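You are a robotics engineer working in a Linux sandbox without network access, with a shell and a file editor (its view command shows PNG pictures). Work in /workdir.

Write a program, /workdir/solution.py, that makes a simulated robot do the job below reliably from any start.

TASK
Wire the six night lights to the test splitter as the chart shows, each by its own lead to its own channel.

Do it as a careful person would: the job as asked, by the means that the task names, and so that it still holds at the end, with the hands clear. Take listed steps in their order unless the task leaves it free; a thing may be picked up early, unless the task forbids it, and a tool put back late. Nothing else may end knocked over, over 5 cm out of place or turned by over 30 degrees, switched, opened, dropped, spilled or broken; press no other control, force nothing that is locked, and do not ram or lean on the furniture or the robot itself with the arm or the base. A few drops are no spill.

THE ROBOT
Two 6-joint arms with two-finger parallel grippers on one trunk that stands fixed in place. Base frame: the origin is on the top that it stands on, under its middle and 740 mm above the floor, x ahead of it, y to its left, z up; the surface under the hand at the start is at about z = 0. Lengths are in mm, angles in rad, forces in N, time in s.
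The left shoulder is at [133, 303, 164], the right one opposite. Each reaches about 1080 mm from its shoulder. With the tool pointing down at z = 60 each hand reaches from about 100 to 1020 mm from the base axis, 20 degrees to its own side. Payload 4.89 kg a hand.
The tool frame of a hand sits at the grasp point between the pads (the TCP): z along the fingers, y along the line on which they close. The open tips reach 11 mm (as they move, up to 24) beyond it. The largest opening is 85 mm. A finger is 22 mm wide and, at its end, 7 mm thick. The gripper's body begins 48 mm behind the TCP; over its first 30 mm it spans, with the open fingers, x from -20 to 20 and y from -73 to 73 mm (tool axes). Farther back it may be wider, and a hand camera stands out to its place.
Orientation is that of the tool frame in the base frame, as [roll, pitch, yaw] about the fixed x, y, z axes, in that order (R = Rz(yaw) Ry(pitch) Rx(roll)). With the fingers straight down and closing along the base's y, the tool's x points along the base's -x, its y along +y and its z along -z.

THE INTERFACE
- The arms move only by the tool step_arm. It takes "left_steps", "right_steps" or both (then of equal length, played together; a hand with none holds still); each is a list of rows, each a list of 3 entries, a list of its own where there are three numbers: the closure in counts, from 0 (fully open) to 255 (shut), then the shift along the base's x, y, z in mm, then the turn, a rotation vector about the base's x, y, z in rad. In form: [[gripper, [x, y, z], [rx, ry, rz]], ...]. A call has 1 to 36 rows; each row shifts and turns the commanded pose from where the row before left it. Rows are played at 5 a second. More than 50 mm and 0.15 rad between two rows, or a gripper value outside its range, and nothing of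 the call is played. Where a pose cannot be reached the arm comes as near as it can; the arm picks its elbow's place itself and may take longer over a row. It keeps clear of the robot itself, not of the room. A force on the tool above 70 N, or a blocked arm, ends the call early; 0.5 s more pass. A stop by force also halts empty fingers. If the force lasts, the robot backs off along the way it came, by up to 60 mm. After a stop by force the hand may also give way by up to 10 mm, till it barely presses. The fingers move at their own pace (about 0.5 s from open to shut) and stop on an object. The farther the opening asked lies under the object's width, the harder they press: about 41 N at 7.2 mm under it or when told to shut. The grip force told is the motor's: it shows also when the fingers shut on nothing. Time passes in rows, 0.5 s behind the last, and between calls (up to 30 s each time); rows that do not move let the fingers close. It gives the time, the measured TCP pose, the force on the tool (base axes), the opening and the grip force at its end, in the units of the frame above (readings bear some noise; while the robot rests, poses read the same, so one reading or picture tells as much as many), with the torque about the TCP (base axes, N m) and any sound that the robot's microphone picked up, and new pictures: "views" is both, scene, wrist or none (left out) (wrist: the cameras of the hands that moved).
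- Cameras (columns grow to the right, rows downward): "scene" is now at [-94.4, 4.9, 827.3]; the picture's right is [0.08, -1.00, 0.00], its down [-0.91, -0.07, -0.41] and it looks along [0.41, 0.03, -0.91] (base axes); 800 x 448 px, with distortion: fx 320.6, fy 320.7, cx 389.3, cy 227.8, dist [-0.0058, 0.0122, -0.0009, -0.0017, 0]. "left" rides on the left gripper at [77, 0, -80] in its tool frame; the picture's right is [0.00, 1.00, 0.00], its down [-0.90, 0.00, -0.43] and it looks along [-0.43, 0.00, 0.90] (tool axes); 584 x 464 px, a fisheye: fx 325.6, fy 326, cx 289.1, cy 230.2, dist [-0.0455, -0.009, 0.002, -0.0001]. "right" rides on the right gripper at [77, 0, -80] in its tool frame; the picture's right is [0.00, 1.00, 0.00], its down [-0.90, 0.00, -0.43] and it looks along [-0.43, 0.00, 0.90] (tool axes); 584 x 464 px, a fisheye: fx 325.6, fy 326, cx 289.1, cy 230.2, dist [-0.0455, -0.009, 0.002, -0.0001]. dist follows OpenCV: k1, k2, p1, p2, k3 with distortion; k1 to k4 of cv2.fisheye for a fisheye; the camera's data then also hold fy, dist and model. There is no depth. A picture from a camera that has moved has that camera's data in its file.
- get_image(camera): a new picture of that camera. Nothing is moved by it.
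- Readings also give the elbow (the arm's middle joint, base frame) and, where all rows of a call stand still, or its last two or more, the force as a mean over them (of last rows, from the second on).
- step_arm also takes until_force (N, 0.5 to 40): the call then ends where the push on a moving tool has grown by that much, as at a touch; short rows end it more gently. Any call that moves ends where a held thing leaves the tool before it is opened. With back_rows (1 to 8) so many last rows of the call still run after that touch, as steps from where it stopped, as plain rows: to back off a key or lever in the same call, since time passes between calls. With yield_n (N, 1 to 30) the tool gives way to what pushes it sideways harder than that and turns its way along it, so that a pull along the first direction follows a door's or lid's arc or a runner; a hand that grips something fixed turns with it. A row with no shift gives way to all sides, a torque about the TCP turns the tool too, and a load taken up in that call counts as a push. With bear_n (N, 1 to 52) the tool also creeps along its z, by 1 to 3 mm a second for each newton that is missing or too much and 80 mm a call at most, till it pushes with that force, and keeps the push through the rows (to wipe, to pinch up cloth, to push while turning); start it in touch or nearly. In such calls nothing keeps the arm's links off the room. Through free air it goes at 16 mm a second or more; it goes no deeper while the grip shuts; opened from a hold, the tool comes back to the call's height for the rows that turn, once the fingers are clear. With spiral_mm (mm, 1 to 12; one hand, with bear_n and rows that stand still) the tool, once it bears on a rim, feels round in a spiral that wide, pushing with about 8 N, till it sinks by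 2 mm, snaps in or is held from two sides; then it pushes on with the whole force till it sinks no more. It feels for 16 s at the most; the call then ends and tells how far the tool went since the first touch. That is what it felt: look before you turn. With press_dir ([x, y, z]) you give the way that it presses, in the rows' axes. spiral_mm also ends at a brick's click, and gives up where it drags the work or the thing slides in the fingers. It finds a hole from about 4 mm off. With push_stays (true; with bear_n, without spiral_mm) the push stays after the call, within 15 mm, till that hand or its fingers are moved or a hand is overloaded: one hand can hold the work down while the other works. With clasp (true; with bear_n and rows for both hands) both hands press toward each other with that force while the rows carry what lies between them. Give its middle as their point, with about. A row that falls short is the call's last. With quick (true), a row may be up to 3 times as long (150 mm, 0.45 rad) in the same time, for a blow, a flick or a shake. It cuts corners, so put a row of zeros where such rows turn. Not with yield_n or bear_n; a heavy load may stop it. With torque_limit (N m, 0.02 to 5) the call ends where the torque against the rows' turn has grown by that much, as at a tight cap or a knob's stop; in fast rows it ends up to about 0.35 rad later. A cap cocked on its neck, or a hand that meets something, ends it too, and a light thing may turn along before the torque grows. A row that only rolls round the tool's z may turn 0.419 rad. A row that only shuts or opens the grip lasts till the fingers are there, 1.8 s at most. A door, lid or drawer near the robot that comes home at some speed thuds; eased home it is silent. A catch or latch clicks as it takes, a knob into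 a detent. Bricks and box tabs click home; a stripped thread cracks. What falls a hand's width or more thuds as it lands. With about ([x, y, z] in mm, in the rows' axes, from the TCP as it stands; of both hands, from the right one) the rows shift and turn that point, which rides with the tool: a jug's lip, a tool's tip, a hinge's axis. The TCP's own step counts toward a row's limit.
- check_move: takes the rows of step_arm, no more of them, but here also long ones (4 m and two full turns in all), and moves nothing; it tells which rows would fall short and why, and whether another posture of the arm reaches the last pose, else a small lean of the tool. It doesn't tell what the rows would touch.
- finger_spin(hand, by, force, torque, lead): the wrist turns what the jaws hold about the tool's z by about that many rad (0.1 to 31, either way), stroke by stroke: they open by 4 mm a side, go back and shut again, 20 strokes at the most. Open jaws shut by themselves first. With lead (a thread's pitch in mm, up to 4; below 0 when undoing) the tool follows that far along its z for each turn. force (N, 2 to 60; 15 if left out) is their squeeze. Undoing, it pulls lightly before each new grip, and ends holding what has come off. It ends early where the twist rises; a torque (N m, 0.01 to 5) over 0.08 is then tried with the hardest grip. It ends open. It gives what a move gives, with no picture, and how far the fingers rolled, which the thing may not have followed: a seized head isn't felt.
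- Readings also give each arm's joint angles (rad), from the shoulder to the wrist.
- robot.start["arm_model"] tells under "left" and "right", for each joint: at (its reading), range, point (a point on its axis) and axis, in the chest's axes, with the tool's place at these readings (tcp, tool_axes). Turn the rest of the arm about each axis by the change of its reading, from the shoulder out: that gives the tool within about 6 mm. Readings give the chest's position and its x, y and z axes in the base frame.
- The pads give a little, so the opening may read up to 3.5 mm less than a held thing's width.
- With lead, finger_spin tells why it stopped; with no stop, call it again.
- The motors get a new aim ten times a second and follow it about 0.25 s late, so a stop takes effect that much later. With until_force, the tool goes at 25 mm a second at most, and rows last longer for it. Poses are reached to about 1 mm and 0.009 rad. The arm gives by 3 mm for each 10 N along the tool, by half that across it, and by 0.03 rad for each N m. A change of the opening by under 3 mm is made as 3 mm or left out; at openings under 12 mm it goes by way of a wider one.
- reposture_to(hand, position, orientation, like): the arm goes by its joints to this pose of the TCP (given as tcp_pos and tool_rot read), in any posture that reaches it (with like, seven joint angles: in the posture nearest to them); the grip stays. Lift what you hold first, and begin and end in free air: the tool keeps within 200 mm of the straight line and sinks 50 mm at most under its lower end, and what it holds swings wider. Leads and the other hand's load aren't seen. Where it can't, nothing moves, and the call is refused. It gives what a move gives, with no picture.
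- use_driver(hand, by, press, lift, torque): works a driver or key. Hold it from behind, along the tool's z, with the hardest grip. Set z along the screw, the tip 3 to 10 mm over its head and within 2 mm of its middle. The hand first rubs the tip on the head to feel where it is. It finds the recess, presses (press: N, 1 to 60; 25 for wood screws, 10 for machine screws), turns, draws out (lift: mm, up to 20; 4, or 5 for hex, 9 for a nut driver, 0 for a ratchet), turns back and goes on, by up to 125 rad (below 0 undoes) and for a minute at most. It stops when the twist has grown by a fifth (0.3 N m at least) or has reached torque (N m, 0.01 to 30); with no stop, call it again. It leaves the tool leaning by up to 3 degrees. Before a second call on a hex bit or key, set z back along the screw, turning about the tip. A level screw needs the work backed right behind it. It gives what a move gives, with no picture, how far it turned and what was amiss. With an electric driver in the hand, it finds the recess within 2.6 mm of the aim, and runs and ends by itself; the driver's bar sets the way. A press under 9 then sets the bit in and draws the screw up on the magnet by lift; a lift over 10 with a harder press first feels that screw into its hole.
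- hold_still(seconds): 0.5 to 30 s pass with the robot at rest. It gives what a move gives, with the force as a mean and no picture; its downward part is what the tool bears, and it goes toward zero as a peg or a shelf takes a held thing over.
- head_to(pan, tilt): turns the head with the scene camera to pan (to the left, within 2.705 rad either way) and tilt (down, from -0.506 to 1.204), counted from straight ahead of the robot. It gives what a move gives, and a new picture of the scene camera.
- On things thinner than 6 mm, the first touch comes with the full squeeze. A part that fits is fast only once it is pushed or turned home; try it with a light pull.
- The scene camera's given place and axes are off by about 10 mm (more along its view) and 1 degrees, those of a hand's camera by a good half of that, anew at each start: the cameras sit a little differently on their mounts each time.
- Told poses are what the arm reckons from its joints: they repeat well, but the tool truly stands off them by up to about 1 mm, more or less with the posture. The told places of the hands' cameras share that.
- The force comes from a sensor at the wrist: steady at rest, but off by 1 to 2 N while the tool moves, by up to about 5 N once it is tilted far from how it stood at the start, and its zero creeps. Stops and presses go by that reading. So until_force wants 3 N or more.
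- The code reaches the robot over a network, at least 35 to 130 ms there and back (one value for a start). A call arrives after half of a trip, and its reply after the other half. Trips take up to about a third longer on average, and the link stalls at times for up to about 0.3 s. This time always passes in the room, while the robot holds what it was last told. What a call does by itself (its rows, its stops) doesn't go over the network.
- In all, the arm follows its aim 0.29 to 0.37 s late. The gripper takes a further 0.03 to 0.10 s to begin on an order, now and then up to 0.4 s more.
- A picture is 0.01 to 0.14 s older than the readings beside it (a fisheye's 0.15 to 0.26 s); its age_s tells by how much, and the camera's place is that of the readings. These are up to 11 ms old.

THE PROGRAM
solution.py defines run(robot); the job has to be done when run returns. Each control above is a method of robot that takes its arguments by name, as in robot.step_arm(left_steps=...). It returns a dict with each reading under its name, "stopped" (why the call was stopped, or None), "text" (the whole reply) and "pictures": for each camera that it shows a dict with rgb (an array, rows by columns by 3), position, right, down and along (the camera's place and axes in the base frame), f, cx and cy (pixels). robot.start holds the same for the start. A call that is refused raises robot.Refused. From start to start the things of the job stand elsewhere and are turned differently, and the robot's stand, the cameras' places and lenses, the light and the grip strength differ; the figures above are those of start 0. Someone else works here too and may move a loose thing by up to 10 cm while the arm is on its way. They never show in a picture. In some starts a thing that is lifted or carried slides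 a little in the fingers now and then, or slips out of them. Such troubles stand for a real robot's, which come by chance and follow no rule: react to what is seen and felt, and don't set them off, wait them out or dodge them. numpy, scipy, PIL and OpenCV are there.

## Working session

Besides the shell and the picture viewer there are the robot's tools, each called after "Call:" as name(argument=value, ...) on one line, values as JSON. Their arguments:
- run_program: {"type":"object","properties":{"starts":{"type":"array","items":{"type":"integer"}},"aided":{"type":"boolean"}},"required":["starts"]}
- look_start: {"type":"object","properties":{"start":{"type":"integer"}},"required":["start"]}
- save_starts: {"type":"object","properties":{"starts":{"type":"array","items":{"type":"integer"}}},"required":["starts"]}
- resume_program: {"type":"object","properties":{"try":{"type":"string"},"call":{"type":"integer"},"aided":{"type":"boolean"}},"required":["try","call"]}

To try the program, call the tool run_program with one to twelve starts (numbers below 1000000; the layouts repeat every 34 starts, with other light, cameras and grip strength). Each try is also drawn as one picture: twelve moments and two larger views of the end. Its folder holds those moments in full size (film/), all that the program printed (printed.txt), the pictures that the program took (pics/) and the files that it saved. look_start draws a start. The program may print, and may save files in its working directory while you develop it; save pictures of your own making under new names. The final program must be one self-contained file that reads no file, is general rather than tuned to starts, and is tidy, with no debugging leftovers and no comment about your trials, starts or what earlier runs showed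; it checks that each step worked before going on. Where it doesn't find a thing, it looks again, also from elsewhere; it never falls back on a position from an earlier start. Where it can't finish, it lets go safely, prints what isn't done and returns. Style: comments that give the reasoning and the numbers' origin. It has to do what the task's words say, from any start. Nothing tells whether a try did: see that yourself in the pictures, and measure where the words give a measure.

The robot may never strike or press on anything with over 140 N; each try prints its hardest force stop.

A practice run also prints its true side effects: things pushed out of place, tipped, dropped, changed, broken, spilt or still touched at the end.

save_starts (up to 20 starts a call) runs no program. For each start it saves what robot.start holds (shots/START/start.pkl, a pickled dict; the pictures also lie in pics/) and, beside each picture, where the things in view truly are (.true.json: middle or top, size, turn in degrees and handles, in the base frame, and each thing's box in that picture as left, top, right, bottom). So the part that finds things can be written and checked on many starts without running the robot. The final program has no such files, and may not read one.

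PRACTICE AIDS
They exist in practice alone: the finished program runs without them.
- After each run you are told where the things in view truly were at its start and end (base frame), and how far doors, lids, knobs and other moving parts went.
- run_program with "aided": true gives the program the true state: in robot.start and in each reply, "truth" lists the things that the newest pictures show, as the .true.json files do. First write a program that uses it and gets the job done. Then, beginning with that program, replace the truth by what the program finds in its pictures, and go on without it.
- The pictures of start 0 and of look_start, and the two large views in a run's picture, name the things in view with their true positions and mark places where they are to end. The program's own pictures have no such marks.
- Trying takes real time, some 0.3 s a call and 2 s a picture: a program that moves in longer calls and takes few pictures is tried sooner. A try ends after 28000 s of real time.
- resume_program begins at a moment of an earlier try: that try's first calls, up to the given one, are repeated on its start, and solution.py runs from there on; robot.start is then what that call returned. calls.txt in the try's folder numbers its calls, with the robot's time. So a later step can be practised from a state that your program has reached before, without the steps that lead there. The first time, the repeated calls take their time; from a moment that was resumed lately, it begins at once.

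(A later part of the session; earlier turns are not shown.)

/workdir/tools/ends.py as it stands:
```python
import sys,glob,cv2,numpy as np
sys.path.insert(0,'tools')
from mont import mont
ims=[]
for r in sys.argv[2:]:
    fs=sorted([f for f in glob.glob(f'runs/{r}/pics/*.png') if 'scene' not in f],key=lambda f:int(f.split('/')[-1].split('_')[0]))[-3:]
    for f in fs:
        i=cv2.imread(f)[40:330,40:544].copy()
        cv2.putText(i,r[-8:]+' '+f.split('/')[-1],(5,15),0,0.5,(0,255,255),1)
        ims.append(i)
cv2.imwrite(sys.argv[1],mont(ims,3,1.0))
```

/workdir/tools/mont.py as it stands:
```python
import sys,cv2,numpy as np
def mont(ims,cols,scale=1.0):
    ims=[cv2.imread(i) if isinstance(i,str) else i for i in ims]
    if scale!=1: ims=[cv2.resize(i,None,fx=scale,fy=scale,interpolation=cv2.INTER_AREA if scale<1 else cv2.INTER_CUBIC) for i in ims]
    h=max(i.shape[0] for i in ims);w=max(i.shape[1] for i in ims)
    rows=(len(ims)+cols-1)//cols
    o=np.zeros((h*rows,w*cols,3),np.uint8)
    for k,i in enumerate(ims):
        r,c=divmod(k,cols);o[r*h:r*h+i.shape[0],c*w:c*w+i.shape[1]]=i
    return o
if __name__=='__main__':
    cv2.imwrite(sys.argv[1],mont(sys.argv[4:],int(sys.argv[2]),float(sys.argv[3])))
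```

```bash
cd /workdir; sed -n 1251,1640p solution.py
```

```text
        self.give_way_to(arm)
        taking = [*arm.way_to(hold.hover), hold.pose, at_height(hold.pose, CARRY_Z)]
        if not arm.can_reach(*taking):
            return False
        if hold.socket is None:
            far, ends = bench.far_socket(bench.socket(hold.colour, spot.kind)), bench.free_places(hold)[:9:2]
            choices = [([end], track) for end in ends if far not in bench.seated
                       for track in bench.tracks(arm, hold.colour, end, far)[:1]] + [([end], None) for end in ends]
        else:
            gap = STAGE_GAPS[0] + TIP_END - BODY_HALF + norm(spot.point - spot.plug.centre)
            ends = [socket_pose(self.rail, hold.socket, hold.tilt, gap) for gap in (gap, -6)]
            choices = [(ends, track) for track in tracks[:5] + tracks[5:30:5]]     # the best few are much alike
        for ends, track in choices:
            arrival = at_height(ends[0], ARRIVAL_Z)
            if track:
                lift = [arm.within_reach(at_height(hold.pose, z)) for z in (220, 350, HANG_Z)] + track.poses(arm)[:1]
            else:                                 # a leaning hand passes its own base best upright
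                middle = (arm.unwind(taking[-1]) + arm.unwind(arrival)) / 2
                lift = [arm.within_reach(pose(middle[:3], middle[3]))] if hold.tilt else []
            if arm.can_reach(*taking, *lift, *(track.poses(arm)[2::2] if track else []), arrival, *ends):
                hold.lift, hold.track, hold.end = lift, track, ends[-1]
                return True
        return False

    def close_in(self, colour):
        """Someone may move a lead meanwhile, so a hold on it counts only once seen from right over it.

        A kinked cord may prop its plug up at the tail.  The hand looks from behind, where such a plug's
        outline is lost, so in doubt the camera itself, 54 mm behind the leaning hand, goes over the spot.
        """
        bench, rail, failed = self.bench, self.rail, []
        in_doubt = len(bench.misses[colour]) > 1
        if not bench.plugs[colour]:
            self.survey([colour], 4)
        hold = self.plan(colour, 0, failed)
        for look in range(5):
            if hold.socket in bench.seated:
                self.look_from(hold.arm, hold.hover)
                return hold
            spot, (u, d) = hold.spot, rail.local(hold.spot.point)
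            steep = in_doubt and self.scan(hold.arm, station(rail, u, d - 54, LOW_LOOK_Z))
            if not (steep or self.scan(hold.arm, hold.hover)):
                break
            self.focus, bench.plugs[colour] = u, bench.find_plugs(colour)
            if spot.plug and not bench.plugs[colour]:
                in_doubt, steep = not steep, False
                self.survey([colour], 3)
            hold = self.plan(colour, 2 + 4 * look, failed)
            if hold.is_under_hand() or (steep and norm(hold.spot.point - spot.point) < 40
                                        and self.look_from(hold.arm, hold.hover)):
                return hold
        raise Setback(f"no hold on the {colour} lead was confirmed")

    def advance(self, hold):
        """One step on a lead: put a plug in, or lay the lead where that can be done."""
        arm, bench = hold.arm, self.bench
        self.take(hold)
        bench.fast.discard(hold.socket)
        if not hold.spot.plug or arm.width < SLEEVE_WIDTH + 1:
            hold.check()
        elif hold.socket not in bench.seated:
            self.square_up(hold)
        bench.forget(hold.colour)
        try:
            hold.check()                          # a plug that still sits askew is taken to a free place
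            if hold.socket is not None:
                hold.note_tip()
            if hold.socket in bench.seated:
                self.pull_out(hold)
            self.carry(hold, at_height(arm.pose(), CARRY_Z), *hold.lift)
            if hold.track:
                hold.check()
                bench.landings[hold.colour].append(hold.track.points[-1])
                self.focus = self.rail.local(hold.track.points[-1])[0]
                arm.move(*hold.track.poses(arm)[1:], step=30)
            if hold.socket is None:
                self.set_down(hold, hold.end)
            else:
                self.plug_in(hold)
        except Setback:
            if arm.is_shut() and hold.socket not in bench.seated:
                self.set_down(hold)
            raise

    @staticmethod
    def take(hold):
        arm = hold.arm
        arm.set_opening(hold.spot.opening)
        # The fingers narrow on the way.  Cords may hang in the air up to the sockets' height.
        arm.move(at_height(hold.pose, CARRY_Z), at_height(hold.pose, hold.pose[2] + 26), step=20)
        arm.feel(hold.pose, 6, 5)
        if arm.point[2] > hold.pose[2] + 3.5:
            raise Setback("a finger came down on something")
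        arm.work_fingers(0)

    def square_up(self, hold):
        """Get a loose plug square between the pads; if it is not what it seemed, note that and give it up."""
        bench, felt = self.bench, hold.kind_in_hand()
        if not felt or felt == hold.spot.kind and bench.misses[hold.colour]:
            self.press_flat(hold)
            if hold.kind_in_hand() == ("on edge" if hold.spot.kind == "flat" else "flat"):
                felt = hold.kind_in_hand()
        if felt not in (None, hold.spot.kind):
            bench.felt[hold.colour].append((hold.spot.plug.centre, "round" if felt == "round" else "flat"))
            if felt == "on edge":
                self.on_edge[hold.colour] += 1
                if self.on_edge[hold.colour] % 2 or not self.bend_flat(hold):
                    self.topple(hold)
            raise Setback(f"the {hold.colour} plug in the fingers is {felt}")

    def press_flat(self, hold):
        """Take a plug anew that a kinked cord may have propped up at its tail or on one side.

        Held lightly and too high, it turns level against the table with some 15 N, and the pads slide
        down it with 25 N.  The arm gives by 9 mm under that, and the pads have 2 mm left to the table.
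        On a round plug they must begin below its axis, or they wedge on it; the firmest push would then
        make them jump past it and strike the table.
        """
        arm = hold.arm
        extra, force = (6, FIRMEST) if hold.spot.kind == "flat" else (3, FIRM)
        if not (arm.width > ASKEW and any(self.take_askew(hold, side * ASKEW_ROLL) for side in (1, -1))):
            arm.work_fingers(hold.spot.opening)
            arm.move(at_height(hold.pose, hold.pose[2] + extra))
            arm.work_fingers(hold.spot.width - 2)
        arm.press(-UP, arm.point[2] - hold.pose[2] + 2 + 9, force)
        if arm.point[2] > hold.pose[2] + 2.5:     # they have stuck, too high for a sound hold
            arm.work_fingers(hold.spot.opening)
            arm.feel(hold.pose, 6, 5)
        arm.work_fingers(0)

    def take_askew(self, hold, roll):
        """Roll the hand to a flat plug that lies far over on one side, and bring it upright in a light grip.

        Such a plug's axis is 9 mm up.  Pads that end there keep the lower finger off the table, and
        with the wrong roll they close past the plug's low corner, so that the opening tells.
        """
        arm, width = hold.arm, PLUG_WIDTH["flat"]
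        axis, upright = hold.spot.point + 3 * UP, at_height(hold.pose, hold.pose[2] + 7.5)
        rolled = pose(axis + Rotation.from_rotvec(roll * heading(upright[3])).apply(upright[:3] - axis),
                      *upright[3:5], roll)
        if not (is_clear(self.rail, self.bench.seated, rolled, width) and arm.can_reach(upright, rolled)):
            return False
        arm.work_fingers(width + 6)
        arm.move(upright)
        arm.feel(rolled, 6, 3)
        arm.work_fingers(width - 2)
        caught = arm.width > width - 0.7
        if not caught:
            arm.work_fingers(width + 6)
        arm.feel(upright, 8, 3)
        return caught

    def topple(self, hold):
        """Brush the top of a flat plug that stands on its edge.  A twisted cord lets it fall to one side only."""
        arm, side = hold.arm, (-1) ** (self.on_edge[hold.colour] // 2)
        arm.work_fingers(arm.width + 8)
        arm.move(arm.shifted(12 * UP))
        arm.feel(arm.shifted(20 * side * beside(hold.spot.yaw)), 5, 4)

    def bend_flat(self, hold):
        """Reshape a cord that keeps its flat plug on edge; False unless the other plug is in to pull against.

        A cord keeps its bends, and the one nearest to a plug comes to lie flat on the table.  Drawn taut
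        with 4 N, less than pulls a plug out, it loses them.  Lowered with the plug pointing back along
        it, it gets an upright hook in the plug's own plane, which falls over when it is let go.
        """
        arm, bench, far = hold.arm, self.bench, self.bench.socket(hold.colour, "round")
        anchor, room = self.rail.point(SOCKET_U[far], SEATED_LENGTH, SOCKET_Z), bench.mat.room(hold.colour)

        def hook(yaw):
            return anchor * [1, 1, 0] - HOOK_SPAN * heading(yaw) + np.outer([-1, 0, 1], HOOK_Z * beside(yaw))

        yaws = sorted(self.rail.yaw + np.radians(np.arange(-70, 71, 10)),
                      key=lambda yaw: bench.place_cost(room, hold.colour, hook(yaw), yaw, bench.far_socket(far))[0])
        for yaw, slope in itertools.product(yaws[:8] if far in bench.seated else (), np.radians([80, 60])):
            way, ahead = np.sin(slope) * UP - np.cos(slope) * heading(yaw), TAIL_BACK * heading(yaw)
            lift, end = at_height(hold.pose, CARRY_Z), grip_pose(hook(yaw)[1] + ahead + HOOK_Z * UP, yaw, 0.0)
            slack, taut = (grip_pose(anchor + ahead + (CORD_LENGTH + more) * way, yaw, 0.0) for more in (-65, 10))
            halfway = arm.within_reach((arm.unwind(lift) + arm.unwind(slack)) / 2)
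            if all(map(arm.may_reach, (slack, taut, end))) and arm.can_reach(lift, halfway, slack, taut, end):
                bench.forget(hold.colour)
                arm.move(lift, step=35)
                if not (arm.feel(halfway, 6, 35) or arm.feel(slack, 6, 35)):
                    arm.feel(taut, 4, 2)
                if arm.feel(end, 6, 30):          # the cord is wound round another, and too short for that
                    arm.move(at_height(hold.pose, end[2]), step=30)
                arm.work_fingers(arm.width + 16)
                return True
        return False

    def carry(self, hold, *targets):
        """Move with a lead in hand, and stop if it is caught on another."""
        try:
            hold.arm.move(*targets, step=35, until_force=self.bench.pull_limit(hold.colour))
        except Setback:
            self.bench.hooked.add(hold.colour)
            raise

    def pull_out(self, hold):
        arm, pops = hold.arm, hold.arm.heard["pop"]
        arm.move(arm.shifted(-20 * heading(self.rail.yaw)), step=5)
        if arm.width < MORE_THAN_CORD:
            raise Setback("the fingers slid off a seated plug")
        self.bench.note_empty(hold.socket)
        arm.heard["pop"] = pops

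    def set_down(self, hold, target=None):
        """Lay the held end at the target or a free place; if the cord holds the hand back, where it came from."""
        arm = hold.arm
        if target is None:
            target = (self.bench.free_places(hold) or [hold.origin])[0]
        try:
            self.carry(hold, at_height(arm.pose(), max(arm.point[2], ARRIVAL_Z)), at_height(target, ARRIVAL_Z))
        except Setback:
            target = hold.origin
            arm.move(at_height(target, min(arm.point[2], ARRIVAL_Z)), step=20)
        arm.move(at_height(target, target[2] + 20), step=35)
        arm.feel(target, 5, 5)
        arm.work_fingers(arm.width + 16)          # wide enough for a plug that lies askew to drop free
        self.let_go(arm)

    @staticmethod
    def let_go(arm):
        """Open by 2.5 mm a side, which the next plug in the splitter leaves room for, and rise."""
        if arm.is_shut():
            arm.work_fingers(max(arm.width + 5.5, 14))
        arm.rise(HOVER_Z)

    def sight_socket(self, hold):
        """Bring the held plug before its socket and tell where the mouth is, as seen from there."""
        arm, rail = hold.arm, self.rail
        mouth = rail.point(SOCKET_U[hold.socket], 0, SOCKET_Z)
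        stages = [hold.tip_at(mouth - gap * heading(rail.yaw), rail.yaw) for gap in STAGE_GAPS]
        # Coming straight down close to the face, the fingers stay inside the neighbours' cords.
        self.carry(hold, at_height(stages[0], ARRIVAL_Z))
        hold.check()
        for stage, gap in zip(stages, STAGE_GAPS):
            if arm.feel(stage, 8, 5, look=True) and arm.point[2] > stage[2] + 3:
                raise Setback("something lies before the socket")
            seen = find_socket(arm.view(), rail, hold.socket, gap / 2)
            if seen is not None:
                rail.settle({hold.socket: (seen, 0.1)})
                return seen
        return mouth

    def plug_in(self, hold):
        """Push the held plug in till it snaps, and let go.  If it won't go in, the hand ends clear of the socket."""
        arm, mouth = hold.arm, self.sight_socket(hold)
        yaw, ahead, snaps = self.rail.yaw, heading(self.rail.yaw), arm.heard["snap"]

        def depth():
            return (arm.point + arm.axes.apply(hold.tip) - mouth) @ ahead

        def push(force, **options):
            arm.push(yaw, max(TIP_END - BODY_HALF - depth(), 0), force, **options)
            return arm.heard["snap"] > snaps

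        def is_in_mouth():
            """The socket then keeps the tip from moving sideways."""
            before = arm.pose()
            caught = arm.feel(arm.shifted(3 * beside(yaw)), 4, 0.6)
            arm.move(before)
            return caught

        for side, up, lean in SEARCH:
            hold.check()
            aim = hold.tip_at(mouth + side * beside(yaw) + up * UP - 5 * ahead, yaw, np.radians(lean))
            if arm.feel(aim, 6, 3):               # a finger has met the next plug's shoulder: go over it
                arm.move(arm.shifted(-2 * ahead), arm.shifted(10 * UP - 2 * ahead), at_height(aim, aim[2] + 10), step=8)
                arm.feel(aim, 8, 3)
            # Giving way sideways finds the mouth, but under a hard push it would cock the plug.
            home = push(12, yield_n=2) or push(19) or depth() > 1.5 and push(27)
            started = home or depth() > 0 and is_in_mouth()
            home = home or started and push(FIRMEST)
            if home:                              # the snap comes up to 2 mm before the body meets the face
                push(FIRM)
            # A plug that misses or is cocked stops the hand within 3 mm.  If the hand went on without a snap,
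            # the plug has turned in the fingers; if it does so twice, the pads slide before it is home.
            slipped = depth() > 4.5
            if home or started and slipped and hold.socket in self.slips:
                self.bench.note_plug(hold.socket, home)
                self.presses[hold.socket], self.inspected = 0, False
                self.let_go(arm)
                return
            arm.move(arm.shifted(-max(depth() + 8, 2) * ahead), step=8)
            if slipped:
                self.slips.add(hold.socket)
                break
        raise Setback(f"the {hold.colour} {hold.spot.kind} plug didn't go in")

    def press_home(self, socket):
        """Take a plug in doubt by its sleeve, which tells if it is there, and push on its shoulders."""
        bench = self.bench
        self.presses[socket] += 1
        holds = [bench.seated_hold(arm, socket, by_sleeve=True)
                 for arm in self.by_turn() if serves(arm, self.rail, socket)]
        hold = next((hold for hold in holds if self.look_from(hold.arm, hold.hover)), None)
        if hold is None:
            raise Setback("a plug in doubt is out of reach")
        arm, snaps = hold.arm, hold.arm.heard["snap"]
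        self.take(hold)
        if arm.width < MORE_THAN_CORD:
            bench.note_empty(socket)
        else:
            arm.push(self.rail.yaw, TIP_END - BODY_HALF + 4, FIRMEST)
            bench.note_plug(socket, arm.heard["snap"] > snaps or socket in bench.snapped)
            if socket not in bench.fast:          # it is jammed: begin anew
                self.pull_out(hold)
                self.set_down(hold)
                return
        arm.work_fingers(hold.spot.opening)
        self.let_go(arm)

    def by_turn(self):
        """The arms, the one at work first unless its camera is dazzled."""
        return sorted(self.arms, key=lambda arm: (arm.dazzled, arm.parked))

    def inspect(self):
        """Look down on the sockets.  A plug that doesn't show is in doubt; after a pop that this
        doesn't explain, all are."""
        bench, missing = self.bench, set()
        for u in sorted((LIGHT_U[1], 0, LIGHT_U[4]), key=lambda u: u * np.sign(-self.focus)):
            near = {socket for socket in bench.seated if abs(SOCKET_U[socket] - u) < 100}
            if near and any(self.scan(arm, station(self.rail, u, -10, LOW_LOOK_Z)) for arm in self.by_turn()):
                missing |= {socket for socket in near if not bench.mat.filled(bench.colours[socket], socket)}
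        popped = sum(arm.heard.pop("pop", 0) for arm in self.arms)
        bench.fast -= bench.seated if popped > len(missing) else missing
        self.inspected = True

    def wire(self):
        """One step on the lead whose turn it is."""
        bench, hold = self.bench, None
        self.survey(bench.unfinished(), 3)
        colour, seated = bench.next_lead(), len(bench.seated)
        try:
            hold = self.close_in(colour)
            self.advance(hold)
        except Setback:
            bench.misses[colour].append(hold and hold.spot.point)
            raise
        if len(bench.seated) == seated:           # moving a lead, or laying it again, mustn't become a habit either
            bench.misses[colour].append(hold.spot.point)

    def step(self):
        """Do what is most pressing; False when nothing is left."""
        bench = self.bench
        doubtful = bench and [socket for socket in bench.seated - bench.fast if self.presses[socket] < 3]
        if not bench:
            self.get_bearings()
        elif doubtful:
            self.press_home(doubtful[0])
        elif any(arm.heard["pop"] for arm in self.arms) or not (bench.unfinished() or self.inspected):
            self.inspect()
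        elif bench.unfinished():
            self.wire()
        else:
            return False
        return True

    def free_hands(self):
        for arm in self.arms:
            try:
                self.let_go(arm)
            except Setback as setback:
                print(f"The {arm.hand} hand isn't clear: {setback}.")

    def report(self):
        if not self.bench:
            print("Not done: no lead is wired.")
            return
        left = [f"the {colour} lead's {kind} plug" for colour, sockets in self.bench.chart.items()
                for kind, socket in zip(KINDS, sockets) if socket not in self.bench.fast]
        print(f"Not done: {', '.join(left)}." if left else "All six lights are wired.")


def run(robot):
    job = Job(robot)
    for _ in range(MAX_STEPS):
        try:
            if not job.step():
                break
        except (Setback, robot.Refused, ValueError) as setback:   # the last: a picture that leaves nothing to fit
            print(f"Trying again: {setback}.")
            job.free_hands()
    job.report()
```

Call:
run_program(starts=[412,416,397,398,399,400,401,402,403,405,406,407])

```text
start 412: the program ran to its end; ended at 1337 s after 511 calls; force stops 0; side effects: none; picture: runs/053_start412/film.png
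truly, at the start (base frame, mm): black lead middle [336.0, 398.0, 2.0]; black flat plug middle [280.0, 500.0, 6.0], turned -161.0 degrees; black round plug middle [318.0, 513.0, 6.0], turned -161.0 degrees; red lead middle [61.0, 611.0, 2.0]; red flat plug middle [54.0, 727.0, 6.0], turned 173.0 degrees; red round plug middle [94.0, 723.0, 6.0], turned 173.0 degrees; blue lead middle [348.0, 190.0, 2.0]; blue flat plug middle [331.0, 306.0, 6.0], turned 178.0 degrees; blue round plug middle [371.0, 305.0, 6.0], turned 178.0 degrees; yellow lead middle [240.0, 205.0, 2.0]; yellow flat plug middle [163.0, 293.0, 6.0], turned -149.0 degrees; yellow round plug middle [197.0, 314.0, 6.0], turned -149.0 degrees; white lead middle [212.0, 382.0, 2.0]; white flat plug middle [189.0, 499.0, 6.0], turned 167.0 degrees; white round plug middle [228.0, 490.0, 6.0], turned 167.0 degrees; green lead middle [358.0, 631.0, 2.0]
truly, at the end (base frame, mm): black lead middle [323.0, 662.0, 12.0]; black flat plug middle [381.0, 526.0, 33.0], turned 93.0 degrees; black round plug middle [381.0, 818.0, 33.0], turned -90.0 degrees; red lead middle [288.0, 615.0, 15.0]; red flat plug middle [381.0, 496.0, 33.0], turned 90.0 degrees; red round plug middle [381.0, 725.0, 33.0], turned -90.0 degrees; blue lead middle [272.0, 602.0, 18.0]; blue flat plug middle [381.0, 557.0, 32.0], turned -90.0 degrees; blue round plug middle [381.0, 632.0, 33.0], turned -90.0 degrees; yellow lead middle [276.0, 351.0, 16.0]; yellow flat plug middle [380.0, 434.0, 32.0], turned 87.0 degrees; yellow round plug middle [381.0, 328.0, 33.0], turned 90.0 degrees; white lead middle [321.0, 364.0, 30.0]; white flat plug middle [381.0, 403.0, 33.0], turned -90.0 degrees; white round plug middle [381.0, 235.0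, 33.0], turned -90.0 degrees; green lead middle [316.0, 302.0, 15.0]
Trying again: the white round plug didn't go in.
All six lights are wired.

start 416: the program ran to its end; ended at 916 s after 323 calls; force stops 0; side effects: none; picture: runs/053_start416/film.png
truly, at the start (base frame, mm): black lead middle [297.0, 117.0, 3.0]; black flat plug middle [337.0, 225.0, 6.0], turned 150.0 degrees; black round plug middle [373.0, 207.0, 6.0], turned 151.0 degrees; red lead middle [164.0, 253.0, 2.0]; red flat plug middle [214.0, 359.0, 6.0], turned 145.0 degrees; red round plug middle [247.0, 336.0, 6.0], turned 145.0 degrees; blue lead middle [336.0, -210.0, 2.0]; blue flat plug middle [340.0, -120.0, 6.0], turned -163.0 degrees; blue round plug middle [378.0, -108.0, 6.0], turned -163.0 degrees; yellow lead middle [210.0, -43.0, 2.0]; yellow flat plug middle [153.0, 60.0, 6.0], turned -161.0 degrees; yellow round plug middle [191.0, 73.0, 6.0], turned -161.0 degrees; white lead middle [270.0, 67.0, 5.0]; white flat plug middle [240.0, 180.0, 6.0], turned -175.0 degrees; white round plug middle [283.0, 183.0, 6.0], turned -176.0 degrees; green lead middle [319.0, 281.0, 2.0]
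truly, at the end (base frame, mm): black lead middle [373.0, 331.0, 16.0]; black flat plug middle [431.0, 177.0, 33.0], turned 88.0 degrees; black round plug middle [431.0, 468.0, 33.0], turned 83.0 degrees; red lead middle [400.0, 239.0, 11.0]; red flat plug middle [431.0, 146.0, 33.0], turned 90.0 degrees; red round plug middle [431.0, 375.0, 33.0], turned 91.0 degrees; blue lead middle [401.0, 311.0, 14.0]; blue flat plug middle [431.0, 208.0, 33.0], turned 90.0 degrees; blue round plug middle [431.0, 282.0, 33.0], turned 90.0 degrees; yellow lead middle [320.0, 34.0, 13.0]; yellow flat plug middle [431.0, 83.0, 33.0], turned 91.0 degrees; yellow round plug middle [431.0, -22.0, 33.0], turned 90.0 degrees; white lead middle [333.0, -46.0, 19.0]; white flat plug middle [431.0, 52.0, 33.0], turned -89.0 degrees; white round plug middle [431.0, -115.0, 33.0], turned 90.0 degrees; green lead middle [370.0, -45.0, 15.0]
All six lights are wired.

start 397: the program ran to its end; ended at 798 s after 294 calls; force stops 0; side effects: none; picture: runs/053_start397/film.png
truly, at the start (base frame, mm): black lead middle [408.0, 419.0, 2.0]; black flat plug middle [370.0, 528.0, 6.0], turned -168.0 degrees; black round plug middle [409.0, 536.0, 6.0], turned -168.0 degrees; red lead middle [120.0, 615.0, 2.0]; red flat plug middle [152.0, 728.0, 6.0], turned 154.0 degrees; red round plug middle [188.0, 711.0, 6.0], turned 154.0 degrees; blue lead middle [359.0, 100.0, 2.0]; blue flat plug middle [356.0, 212.0, 6.0], turned -178.0 degrees; blue round plug middle [396.0, 214.0, 6.0], turned -178.0 degrees; yellow lead middle [220.0, 186.0, 2.0]; yellow flat plug middle [170.0, 292.0, 6.0], turned -164.0 degrees; yellow round plug middle [209.0, 302.0, 6.0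], turned -164.0 degrees; white lead middle [279.0, 278.0, 2.0]; white flat plug middle [235.0, 385.0, 6.0], turned -168.0 degrees; white round plug middle [274.0, 394.0, 6.0], turned -168.0 degrees; green lead middle [357.0, 576.0, 2.0]
truly, at the end (base frame, mm): black lead middle [361.0, 622.0, 16.0]; black flat plug middle [431.0, 477.0, 33.0], turned 89.0 degrees; red lead middle [336.0, 564.0, 15.0]; red flat plug middle [431.0, 446.0, 33.0], turned 89.0 degrees; red round plug middle [431.0, 675.0, 33.0], turned -91.0 degrees; blue lead middle [320.0, 553.0, 26.0]; blue flat plug middle [431.0, 508.0, 33.0], turned 90.0 degrees; blue round plug middle [431.0, 582.0, 33.0], turned -90.0 degrees; yellow lead middle [320.0, 333.0, 14.0]; yellow flat plug middle [431.0, 384.0, 33.0], turned 90.0 degrees; yellow round plug middle [431.0, 278.0, 33.0], turned 90.0 degrees; white lead middle [355.0, 252.0, 15.0]; white flat plug middle [431.0, 352.0, 33.0], turned 91.0 degrees; white round plug middle [431.0, 185.0, 33.0], turned 90.0 degrees; green lead middle [373.0, 254.0, 17.0]; green flat plug middle [431.0, 413.0, 33.0], turned 93.0 degrees
All six lights are wired.

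start 398: the program ran to its end; ended at 877 s after 302 calls; force stops 0; side effects: none; picture: runs/053_start398/film.png
truly, at the start (base frame, mm): black lead middle [293.0, 95.0, 3.0]; black flat plug middle [330.0, 207.0, 6.0], turned 152.0 degrees; black round plug middle [365.0, 185.0, 6.0], turned 154.0 degrees; red lead middle [229.0, 245.0, 2.0]; red flat plug middle [222.0, 362.0, 6.0], turned 173.0 degrees; red round plug middle [262.0, 357.0, 6.0], turned 173.0 degrees; blue lead middle [370.0, -213.0, 2.0]; blue flat plug middle [373.0, -123.0, 6.0], turned -156.0 degrees; blue round plug middle [409.0, -106.0, 6.0], turned -156.0 degrees; yellow lead middle [271.0, -166.0, 2.0]; yellow flat plug middle [224.0, -59.0, 6.0], turned -166.0 degrees; yellow round plug middle [263.0, -49.0, 6.0], turned -166.0 degrees; white lead middle [300.0, 12.0, 4.0]; white flat plug middle [220.0, 95.0, 6.0], turned -145.0 degrees; white round plug middle [251.0, 119.0, 6.0], turned -150.0 degrees; green lead middle [313.0, 284.0, 2.0]
truly, at the end (base frame, mm): black lead middle [397.0, 334.0, 13.0]; black flat plug middle [431.0, 177.0, 33.0], turned 88.0 degrees; black round plug middle [431.0, 468.0, 33.0], turned 90.0 degrees; red lead middle [377.0, 270.0, 12.0]; red flat plug middle [431.0, 146.0, 33.0], turned 90.0 degrees; red round plug middle [431.0, 375.0, 33.0], turned 90.0 degrees; blue lead middle [385.0, 305.0, 15.0]; blue flat plug middle [431.0, 207.0, 33.0], turned 90.0 degrees; blue round plug middle [431.0, 282.0, 33.0], turned 90.0 degrees; yellow lead middle [320.0, 34.0, 13.0]; yellow flat plug middle [431.0, 84.0, 33.0], turned 89.0 degrees; yellow round plug middle [431.0, -22.0, 33.0], turned 90.0 degrees; white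 lead middle [330.0, -43.0, 16.0]; white flat plug middle [431.0, 53.0, 33.0], turned -90.0 degrees; white round plug middle [431.0, -115.0, 33.0], turned 90.0 degrees; green lead middle [370.0, -46.0, 14.0]
All six lights are wired.

start 399: the program ran to its end; ended at 918 s after 360 calls; force stops 0; side effects: none; picture: runs/053_start399/film.png
truly, at the start (base frame, mm): black lead middle [401.0, 394.0, 3.0]; black flat plug middle [380.0, 509.0, 6.0], turned -179.0 degrees; black round plug middle [420.0, 509.0, 6.0], turned -179.0 degrees; red lead middle [202.0, 562.0, 2.0]; red flat plug middle [136.0, 659.0, 6.0], turned -156.0 degrees; red round plug middle [173.0, 676.0, 6.0], turned -156.0 degrees; blue lead middle [365.0, 89.0, 2.0]; blue flat plug middle [367.0, 187.0, 6.0], turned -165.0 degrees; blue round plug middle [405.0, 198.0, 6.0], turned -165.0 degrees; yellow lead middle [156.0, 256.0, 2.0]; yellow flat plug middle [149.0, 373.0, 6.0], turned 174.0 degrees; yellow round plug middle [189.0, 369.0, 6.0], turned 174.0 degrees; white lead middle [251.0, 271.0, 2.0]; white flat plug middle [223.0, 384.0, 6.0], turned -176.0 degrees; white round plug middle [263.0, 387.0, 6.0], turned -176.0 degrees; green lead middle [361.0, 551.0, 2.0]
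truly, at the end (base frame, mm): black lead middle [361.0, 622.0, 19.0]; black flat plug middle [431.0, 477.0, 33.0], turned 88.0 degrees; red lead middle [333.0, 559.0, 19.0]; red flat plug middle [431.0, 445.0, 33.0], turned -90.0 degrees; red round plug middle [431.0, 675.0, 33.0], turned -90.0 degrees; blue lead middle [325.0, 540.0, 28.0]; blue flat plug middle [431.0, 507.0, 33.0], turned 90.0 degrees; blue round plug middle [431.0, 582.0, 33.0], turned -90.0 degrees; yellow lead middle [320.0, 326.0, 15.0]; yellow flat plug middle [431.0, 384.0, 33.0], turned 90.0 degrees; yellow round plug middle [431.0, 278.0, 33.0], turned 90.0 degrees; white lead middle [325.0, 269.0, 13.0]; white flat plug middle [431.0, 352.0, 33.0], turned 93.0 degrees; white round plug middle [431.0, 185.0, 33.0], turned 90.0 degrees; green lead middle [367.0, 252.0, 15.0]; green flat plug middle [431.0, 414.0, 33.0], turned 92.0 degrees
All six lights are wired.

start 400: the program ran to its end; ended at 1026 s after 366 calls; force stops 0; side effects: none; picture: runs/053_start400/film.png
truly, at the start (base frame, mm): black lead middle [356.0, 90.0, 2.0]; black flat plug middle [311.0, 197.0, 6.0], turned -167.0 degrees; black round plug middle [350.0, 206.0, 6.0], turned -167.0 degrees; red lead middle [200.0, 210.0, 2.0]; blue lead middle [258.0, -253.0, 3.0]; blue flat plug middle [306.0, -142.0, 6.0], turned 155.0 degrees; blue round plug middle [327.0, -167.0, 6.0], turned 153.0 degrees; yellow lead middle [212.0, -246.0, 3.0]; yellow flat plug middle [203.0, -129.0, 6.0], turned 176.0 degrees; yellow round plug middle [227.0, -133.0, 6.0], turned -175.0 degrees; white lead middle [121.0, -7.0, 2.0]; white flat plug middle [154.0, 104.0, 6.0], turned 154.0 degrees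; white round plug middle [190.0, 87.0, 6.0], turned 154.0 degrees; green lead middle [294.0, 249.0, 2.0]; green flat plug middle [324.0, 349.0, 6.0], turned 173.0 degrees; green round plug middle [364.0, 344.0, 6.0], turned 173.0 degrees
truly, at the end (base frame, mm): black lead middle [308.0, 274.0, 15.0]; black flat plug middle [381.0, 127.0, 33.0], turned 88.0 degrees; black round plug middle [381.0, 418.0, 33.0], turned -90.0 degrees; red lead middle [298.0, 217.0, 15.0]; red flat plug middle [381.0, 96.0, 33.0], turned 90.0 degrees; red round plug middle [381.0, 325.0, 33.0], turned 90.0 degrees; blue lead middle [289.0, 229.0, 12.0]; blue flat plug middle [381.0, 157.0, 33.0], turned 90.0 degrees; blue round plug middle [381.0, 232.0, 33.0], turned 90.0 degrees; yellow lead middle [275.0, -27.0, 23.0]; yellow flat plug middle [381.0, 34.0, 33.0], turned -90.0 degrees; yellow round plug middle [381.0, -72.0, 33.0], turned -90.0 degrees; white lead middle [276.0, -73.0, 14.0]; white flat plug middle [381.0, 3.0, 33.0], turned 90.0 degrees; white round plug middle [381.0, -165.0, 33.0], turned 90.0 degrees; green lead middle [321.0, -95.0, 15.0]
All six lights are wired.

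start 401: the program ran to its end; ended at 967 s after 340 calls; force stops 0; side effects: none; picture: runs/053_start401/film.png
truly, at the start (base frame, mm): black lead middle [291.0, -35.0, 2.0]; black flat plug middle [264.0, 78.0, 6.0], turned -177.0 degrees; black round plug middle [304.0, 81.0, 6.0], turned -177.0 degrees; red lead middle [196.0, 198.0, 2.0]; red flat plug middle [198.0, 315.0, 6.0], turned 169.0 degrees; red round plug middle [237.0, 308.0, 6.0], turned 169.0 degrees; blue lead middle [313.0, -251.0, 2.0]; blue flat plug middle [317.0, -139.0, 6.0], turned 179.0 degrees; blue round plug middle [357.0, -140.0, 6.0], turned 179.0 degrees; yellow lead middle [215.0, -236.0, 2.0]; yellow flat plug middle [189.0, -122.0, 6.0], turned -177.0 degrees; yellow round plug middle [229.0, -120.0, 6.0], turned -177.0 degrees; white lead middle [208.0, -45.0, 2.0]; white flat plug middle [159.0, 42.0, 6.0], turned -158.0 degrees; white round plug middle [196.0, 57.0, 6.0], turned -158.0 degrees; green lead middle [306.0, 240.0, 2.0]
truly, at the end (base frame, mm): black lead middle [321.0, 275.0, 12.0]; black flat plug middle [380.0, 128.0, 33.0], turned 87.0 degrees; black round plug middle [381.0, 418.0, 33.0], turned 90.0 degrees; red lead middle [295.0, 214.0, 16.0]; red flat plug middle [381.0, 96.0, 33.0], turned 90.0 degrees; red round plug middle [381.0, 325.0, 33.0], turned 90.0 degrees; blue lead middle [280.0, 209.0, 11.0]; blue flat plug middle [381.0, 158.0, 33.0], turned 88.0 degrees; blue round plug middle [381.0, 232.0, 33.0], turned 90.0 degrees; yellow lead middle [294.0, -31.0, 17.0]; yellow flat plug middle [381.0, 34.0, 33.0], turned 89.0 degrees; yellow round plug middle [381.0, -72.0, 33.0], turned 90.0 degrees; white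 lead middle [284.0, -64.0, 12.0]; white flat plug middle [381.0, 3.0, 33.0], turned 90.0 degrees; white round plug middle [381.0, -165.0, 33.0], turned 90.0 degrees; green lead middle [319.0, -96.0, 14.0]
All six lights are wired.

start 402: the program ran to its end; ended at 885 s after 323 calls; force stops 0; side effects: none; picture: runs/053_start402/film.png
truly, at the start (base frame, mm): black lead middle [332.0, 217.0, 2.0]; black flat plug middle [365.0, 329.0, 6.0], turned 154.0 degrees; black round plug middle [401.0, 311.0, 6.0], turned 154.0 degrees; red lead middle [234.0, 566.0, 2.0]; red flat plug middle [154.0, 651.0, 6.0], turned -147.0 degrees; red round plug middle [187.0, 673.0, 6.0], turned -147.0 degrees; blue lead middle [340.0, -6.0, 2.0]; blue flat plug middle [345.0, 109.0, 6.0], turned 165.0 degrees; blue round plug middle [383.0, 98.0, 6.0], turned 165.0 degrees; yellow lead middle [244.0, 68.0, 2.0]; yellow flat plug middle [189.0, 171.0, 6.0], turned -162.0 degrees; yellow round plug middle [227.0, 184.0, 6.0], turned -162.0 degrees; white lead middle [244.0, 213.0, 2.0]; white flat plug middle [188.0, 315.0, 6.0], turned -160.0 degrees; white round plug middle [226.0, 329.0, 6.0], turned -160.0 degrees; green lead middle [380.0, 457.0, 2.0]
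truly, at the end (base frame, mm): black lead middle [356.0, 523.0, 15.0]; black flat plug middle [431.0, 377.0, 33.0], turned 88.0 degrees; black round plug middle [431.0, 668.0, 33.0], turned -89.0 degrees; red lead middle [333.0, 463.0, 17.0]; red flat plug middle [431.0, 346.0, 33.0], turned -90.0 degrees; red round plug middle [431.0, 575.0, 33.0], turned -90.0 degrees; blue lead middle [325.0, 463.0, 28.0]; blue flat plug middle [431.0, 408.0, 33.0], turned 90.0 degrees; blue round plug middle [431.0, 482.0, 33.0], turned -90.0 degrees; yellow lead middle [320.0, 231.0, 12.0]; yellow flat plug middle [431.0, 284.0, 33.0], turned 89.0 degrees; yellow round plug middle [431.0, 178.0, 33.0], turned 90.0 degrees; white lead middle [325.0, 166.0, 15.0]; white flat plug middle [431.0, 253.0, 33.0], turned 90.0 degrees; white round plug middle [431.0, 85.0, 33.0], turned 90.0 degrees; green lead middle [370.0, 154.0, 15.0]
All six lights are wired.

start 403: the program ran to its end; ended at 1068 s after 374 calls; force stops 0; side effects: none; picture: runs/053_start403/film.png
truly, at the start (base frame, mm): black lead middle [290.0, 224.0, 2.0]; black flat plug middle [330.0, 333.0, 6.0], turned 150.0 degrees; black round plug middle [365.0, 313.0, 6.0], turned 150.0 degrees; red lead middle [243.0, 553.0, 2.0]; red flat plug middle [212.0, 666.0, 6.0], turned -175.0 degrees; red round plug middle [252.0, 670.0, 6.0], turned -175.0 degrees; blue lead middle [402.0, 22.0, 2.0]; blue flat plug middle [365.0, 133.0, 6.0], turned -171.0 degrees; blue round plug middle [405.0, 139.0, 6.0], turned -171.0 degrees; yellow lead middle [174.0, 59.0, 2.0]; yellow flat plug middle [174.0, 176.0, 6.0], turned 170.0 degrees; yellow round plug middle [214.0, 169.0,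 6.0], turned 170.0 degrees; white lead middle [221.0, 314.0, 2.0]; white flat plug middle [231.0, 430.0, 6.0], turned 165.0 degrees; white round plug middle [270.0, 420.0, 6.0], turned 165.0 degrees; green lead middle [351.0, 553.0, 2.0]
truly, at the end (base frame, mm): black lead middle [370.0, 524.0, 20.0]; black flat plug middle [431.0, 377.0, 33.0], turned 88.0 degrees; black round plug middle [431.0, 668.0, 33.0], turned 91.0 degrees; red lead middle [336.0, 464.0, 15.0]; red flat plug middle [431.0, 346.0, 32.0], turned 89.0 degrees; red round plug middle [431.0, 575.0, 33.0], turned -90.0 degrees; blue lead middle [325.0, 445.0, 14.0]; blue flat plug middle [431.0, 408.0, 33.0], turned 89.0 degrees; blue round plug middle [431.0, 482.0, 33.0], turned 90.0 degrees; yellow lead middle [320.0, 235.0, 12.0]; yellow flat plug middle [430.0, 285.0, 33.0], turned 86.0 degrees; yellow round plug middle [431.0, 178.0, 33.0], turned 90.0 degrees; white lead middle [326.0, 172.0, 12.0]; white flat plug middle [431.0, 252.0, 33.0], turned 91.0 degrees; white round plug middle [431.0, 85.0, 33.0], turned 90.0 degrees; green lead middle [367.0, 153.0, 15.0]
All six lights are wired.

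start 405: the program ran to its end; ended at 935 s after 340 calls; force stops 0; side effects: none; picture: runs/053_start405/film.png
truly, at the start (base frame, mm): black lead middle [356.0, -1.0, 2.0]; black flat plug middle [349.0, 94.0, 6.0], turned -160.0 degrees; black round plug middle [387.0, 108.0, 6.0], turned -160.0 degrees; red lead middle [305.0, 292.0, 2.0]; red flat plug middle [229.0, 381.0, 6.0], turned -150.0 degrees; red round plug middle [264.0, 401.0, 6.0], turned -150.0 degrees; blue lead middle [378.0, -201.0, 3.0]; blue flat plug middle [320.0, -101.0, 6.0], turned -161.0 degrees; blue round plug middle [358.0, -88.0, 6.0], turned -161.0 degrees; yellow lead middle [328.0, -125.0, 2.0]; yellow flat plug middle [257.0, -33.0, 6.0], turned -152.0 degrees; yellow round plug middle [292.0, -14.0, 6.0], turned -152.0 degrees; white lead middle [194.0, 4.0, 2.0]; white flat plug middle [176.0, 119.0, 6.0], turned 179.0 degrees; white round plug middle [216.0, 119.0, 6.0], turned 179.0 degrees; green lead middle [404.0, 351.0, 2.0]
truly, at the end (base frame, mm): black lead middle [409.0, 346.0, 30.0]; black flat plug middle [430.0, 178.0, 32.0], turned 86.0 degrees; red lead middle [352.0, 271.0, 15.0]; red flat plug middle [431.0, 146.0, 33.0], turned 90.0 degrees; red round plug middle [431.0, 375.0, 33.0], turned 90.0 degrees; blue lead middle [334.0, 266.0, 12.0]; blue flat plug middle [431.0, 207.0, 33.0], turned 90.0 degrees; blue round plug middle [431.0, 282.0, 33.0], turned 90.0 degrees; yellow lead middle [320.0, 33.0, 12.0]; yellow flat plug middle [431.0, 84.0, 33.0], turned 89.0 degrees; yellow round plug middle [431.0, -22.0, 33.0], turned 90.0 degrees; white lead middle [325.0, -29.0, 15.0]; white flat plug middle [431.0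, 52.0, 33.0], turned 91.0 degrees; white round plug middle [431.0, -115.0, 33.0], turned 90.0 degrees; green lead middle [367.0, -47.0, 15.0]; green flat plug middle [431.0, 114.0, 33.0], turned 92.0 degrees
All six lights are wired.

start 406: the program ran to its end; ended at 717 s after 267 calls; force stops 0; side effects: none; picture: runs/053_start406/film.png
truly, at the start (base frame, mm): black lead middle [306.0, 399.0, 2.0]; black flat plug middle [320.0, 517.0, 6.0], turned 155.0 degrees; black round plug middle [356.0, 500.0, 6.0], turned 155.0 degrees; red lead middle [158.0, 572.0, 2.0]; red flat plug middle [118.0, 682.0, 6.0], turned -170.0 degrees; red round plug middle [157.0, 689.0, 6.0], turned -170.0 degrees; blue lead middle [412.0, 172.0, 2.0]; blue flat plug middle [361.0, 274.0, 6.0], turned -155.0 degrees; blue round plug middle [397.0, 291.0, 6.0], turned -155.0 degrees; yellow lead middle [160.0, 191.0, 2.0]; yellow flat plug middle [166.0, 307.0, 6.0], turned 167.0 degrees; yellow round plug middle [205.0, 299.0, 6.0], turned 167.0 degrees; white lead middle [251.0, 295.0, 2.0]; white flat plug middle [224.0, 408.0, 6.0], turned -176.0 degrees; white round plug middle [264.0, 411.0, 6.0], turned -176.0 degrees; green lead middle [387.0, 616.0, 2.0]
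truly, at the end (base frame, mm): black lead middle [356.0, 624.0, 14.0]; black flat plug middle [431.0, 477.0, 33.0], turned 88.0 degrees; black round plug middle [431.0, 768.0, 33.0], turned -90.0 degrees; red lead middle [334.0, 565.0, 34.0]; red flat plug middle [431.0, 446.0, 33.0], turned 89.0 degrees; red round plug middle [431.0, 675.0, 33.0], turned -90.0 degrees; blue lead middle [334.0, 560.0, 22.0]; blue flat plug middle [431.0, 507.0, 33.0], turned 90.0 degrees; blue round plug middle [431.0, 582.0, 33.0], turned -90.0 degrees; yellow lead middle [320.0, 334.0, 13.0]; yellow flat plug middle [431.0, 384.0, 33.0], turned 90.0 degrees; yellow round plug middle [431.0, 278.0, 33.0], turned 90.0 degrees; white lead middle [326.0, 269.0, 13.0]; white flat plug middle [431.0, 352.0, 33.0], turned 93.0 degrees; white round plug middle [431.0, 185.0, 33.0], turned 90.0 degrees; green lead middle [366.0, 252.0, 15.0]
All six lights are wired.

start 407: the program ran to its end; ended at 933 s after 333 calls; force stops 0; side effects: none; picture: runs/053_start407/film.png
truly, at the start (base frame, mm): black lead middle [333.0, 91.0, 2.0]; black flat plug middle [372.0, 201.0, 6.0], turned 151.0 degrees; black round plug middle [407.0, 181.0, 6.0], turned 151.0 degrees; red lead middle [232.0, 267.0, 2.0]; red flat plug middle [165.0, 363.0, 6.0], turned -155.0 degrees; red round plug middle [201.0, 380.0, 6.0], turned -155.0 degrees; blue lead middle [349.0, -163.0, 2.0]; blue flat plug middle [340.0, -46.0, 6.0], turned 175.0 degrees; blue round plug middle [379.0, -50.0, 6.0], turned 175.0 degrees; yellow lead middle [222.0, -119.0, 2.0]; yellow flat plug middle [184.0, -8.0, 6.0], turned -171.0 degrees; yellow round plug middle [223.0, -2.0, 6.0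], turned -171.0 degrees; white lead middle [251.0, 32.0, 2.0]; white flat plug middle [194.0, 133.0, 6.0], turned -161.0 degrees; white round plug middle [232.0, 147.0, 6.0], turned -161.0 degrees; green lead middle [356.0, 271.0, 2.0]
truly, at the end (base frame, mm): black lead middle [352.0, 323.0, 14.0]; black flat plug middle [431.0, 177.0, 33.0], turned -92.0 degrees; black round plug middle [431.0, 468.0, 33.0], turned -89.0 degrees; red lead middle [337.0, 257.0, 29.0]; red flat plug middle [431.0, 146.0, 33.0], turned -90.0 degrees; red round plug middle [431.0, 375.0, 33.0], turned 90.0 degrees; blue lead middle [320.0, 244.0, 23.0]; blue flat plug middle [431.0, 207.0, 33.0], turned 90.0 degrees; blue round plug middle [431.0, 282.0, 33.0], turned -90.0 degrees; yellow lead middle [320.0, 32.0, 12.0]; yellow flat plug middle [431.0, 84.0, 33.0], turned 90.0 degrees; yellow round plug middle [431.0, -22.0, 33.0], turned 90.0 degrees; white lead middle [325.0, -36.0, 15.0]; white flat plug middle [431.0, 53.0, 33.0], turned 90.0 degrees; white round plug middle [431.0, -115.0, 33.0], turned 90.0 degrees; green lead middle [368.0, -47.0, 15.0]
All six lights are wired.
```

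```bash
cd /workdir; cmp solution.py runs/053_start407/solution.py && echo same; python tools/ends.py v/m1.png 053_start412 053_start416 053_start397 053_start398; python tools/ends.py v/m2.png 053_start399 053_start400 053_start401 053_start402; python tools/ends.py v/m3.png 053_start403 053_start405 053_start406 053_start407; for d in runs/05[123]_start*; do n=$(grep -c "Trying again" $d/printed.txt); [ $n -gt 0 ] && echo $d $n; done
```

```text
same
runs/051_start378 1
runs/051_start381 2
runs/051_start383 3
runs/051_start387 2
runs/051_start404 1
runs/052_start382 10
runs/052_start394 1
runs/053_start412 1
```

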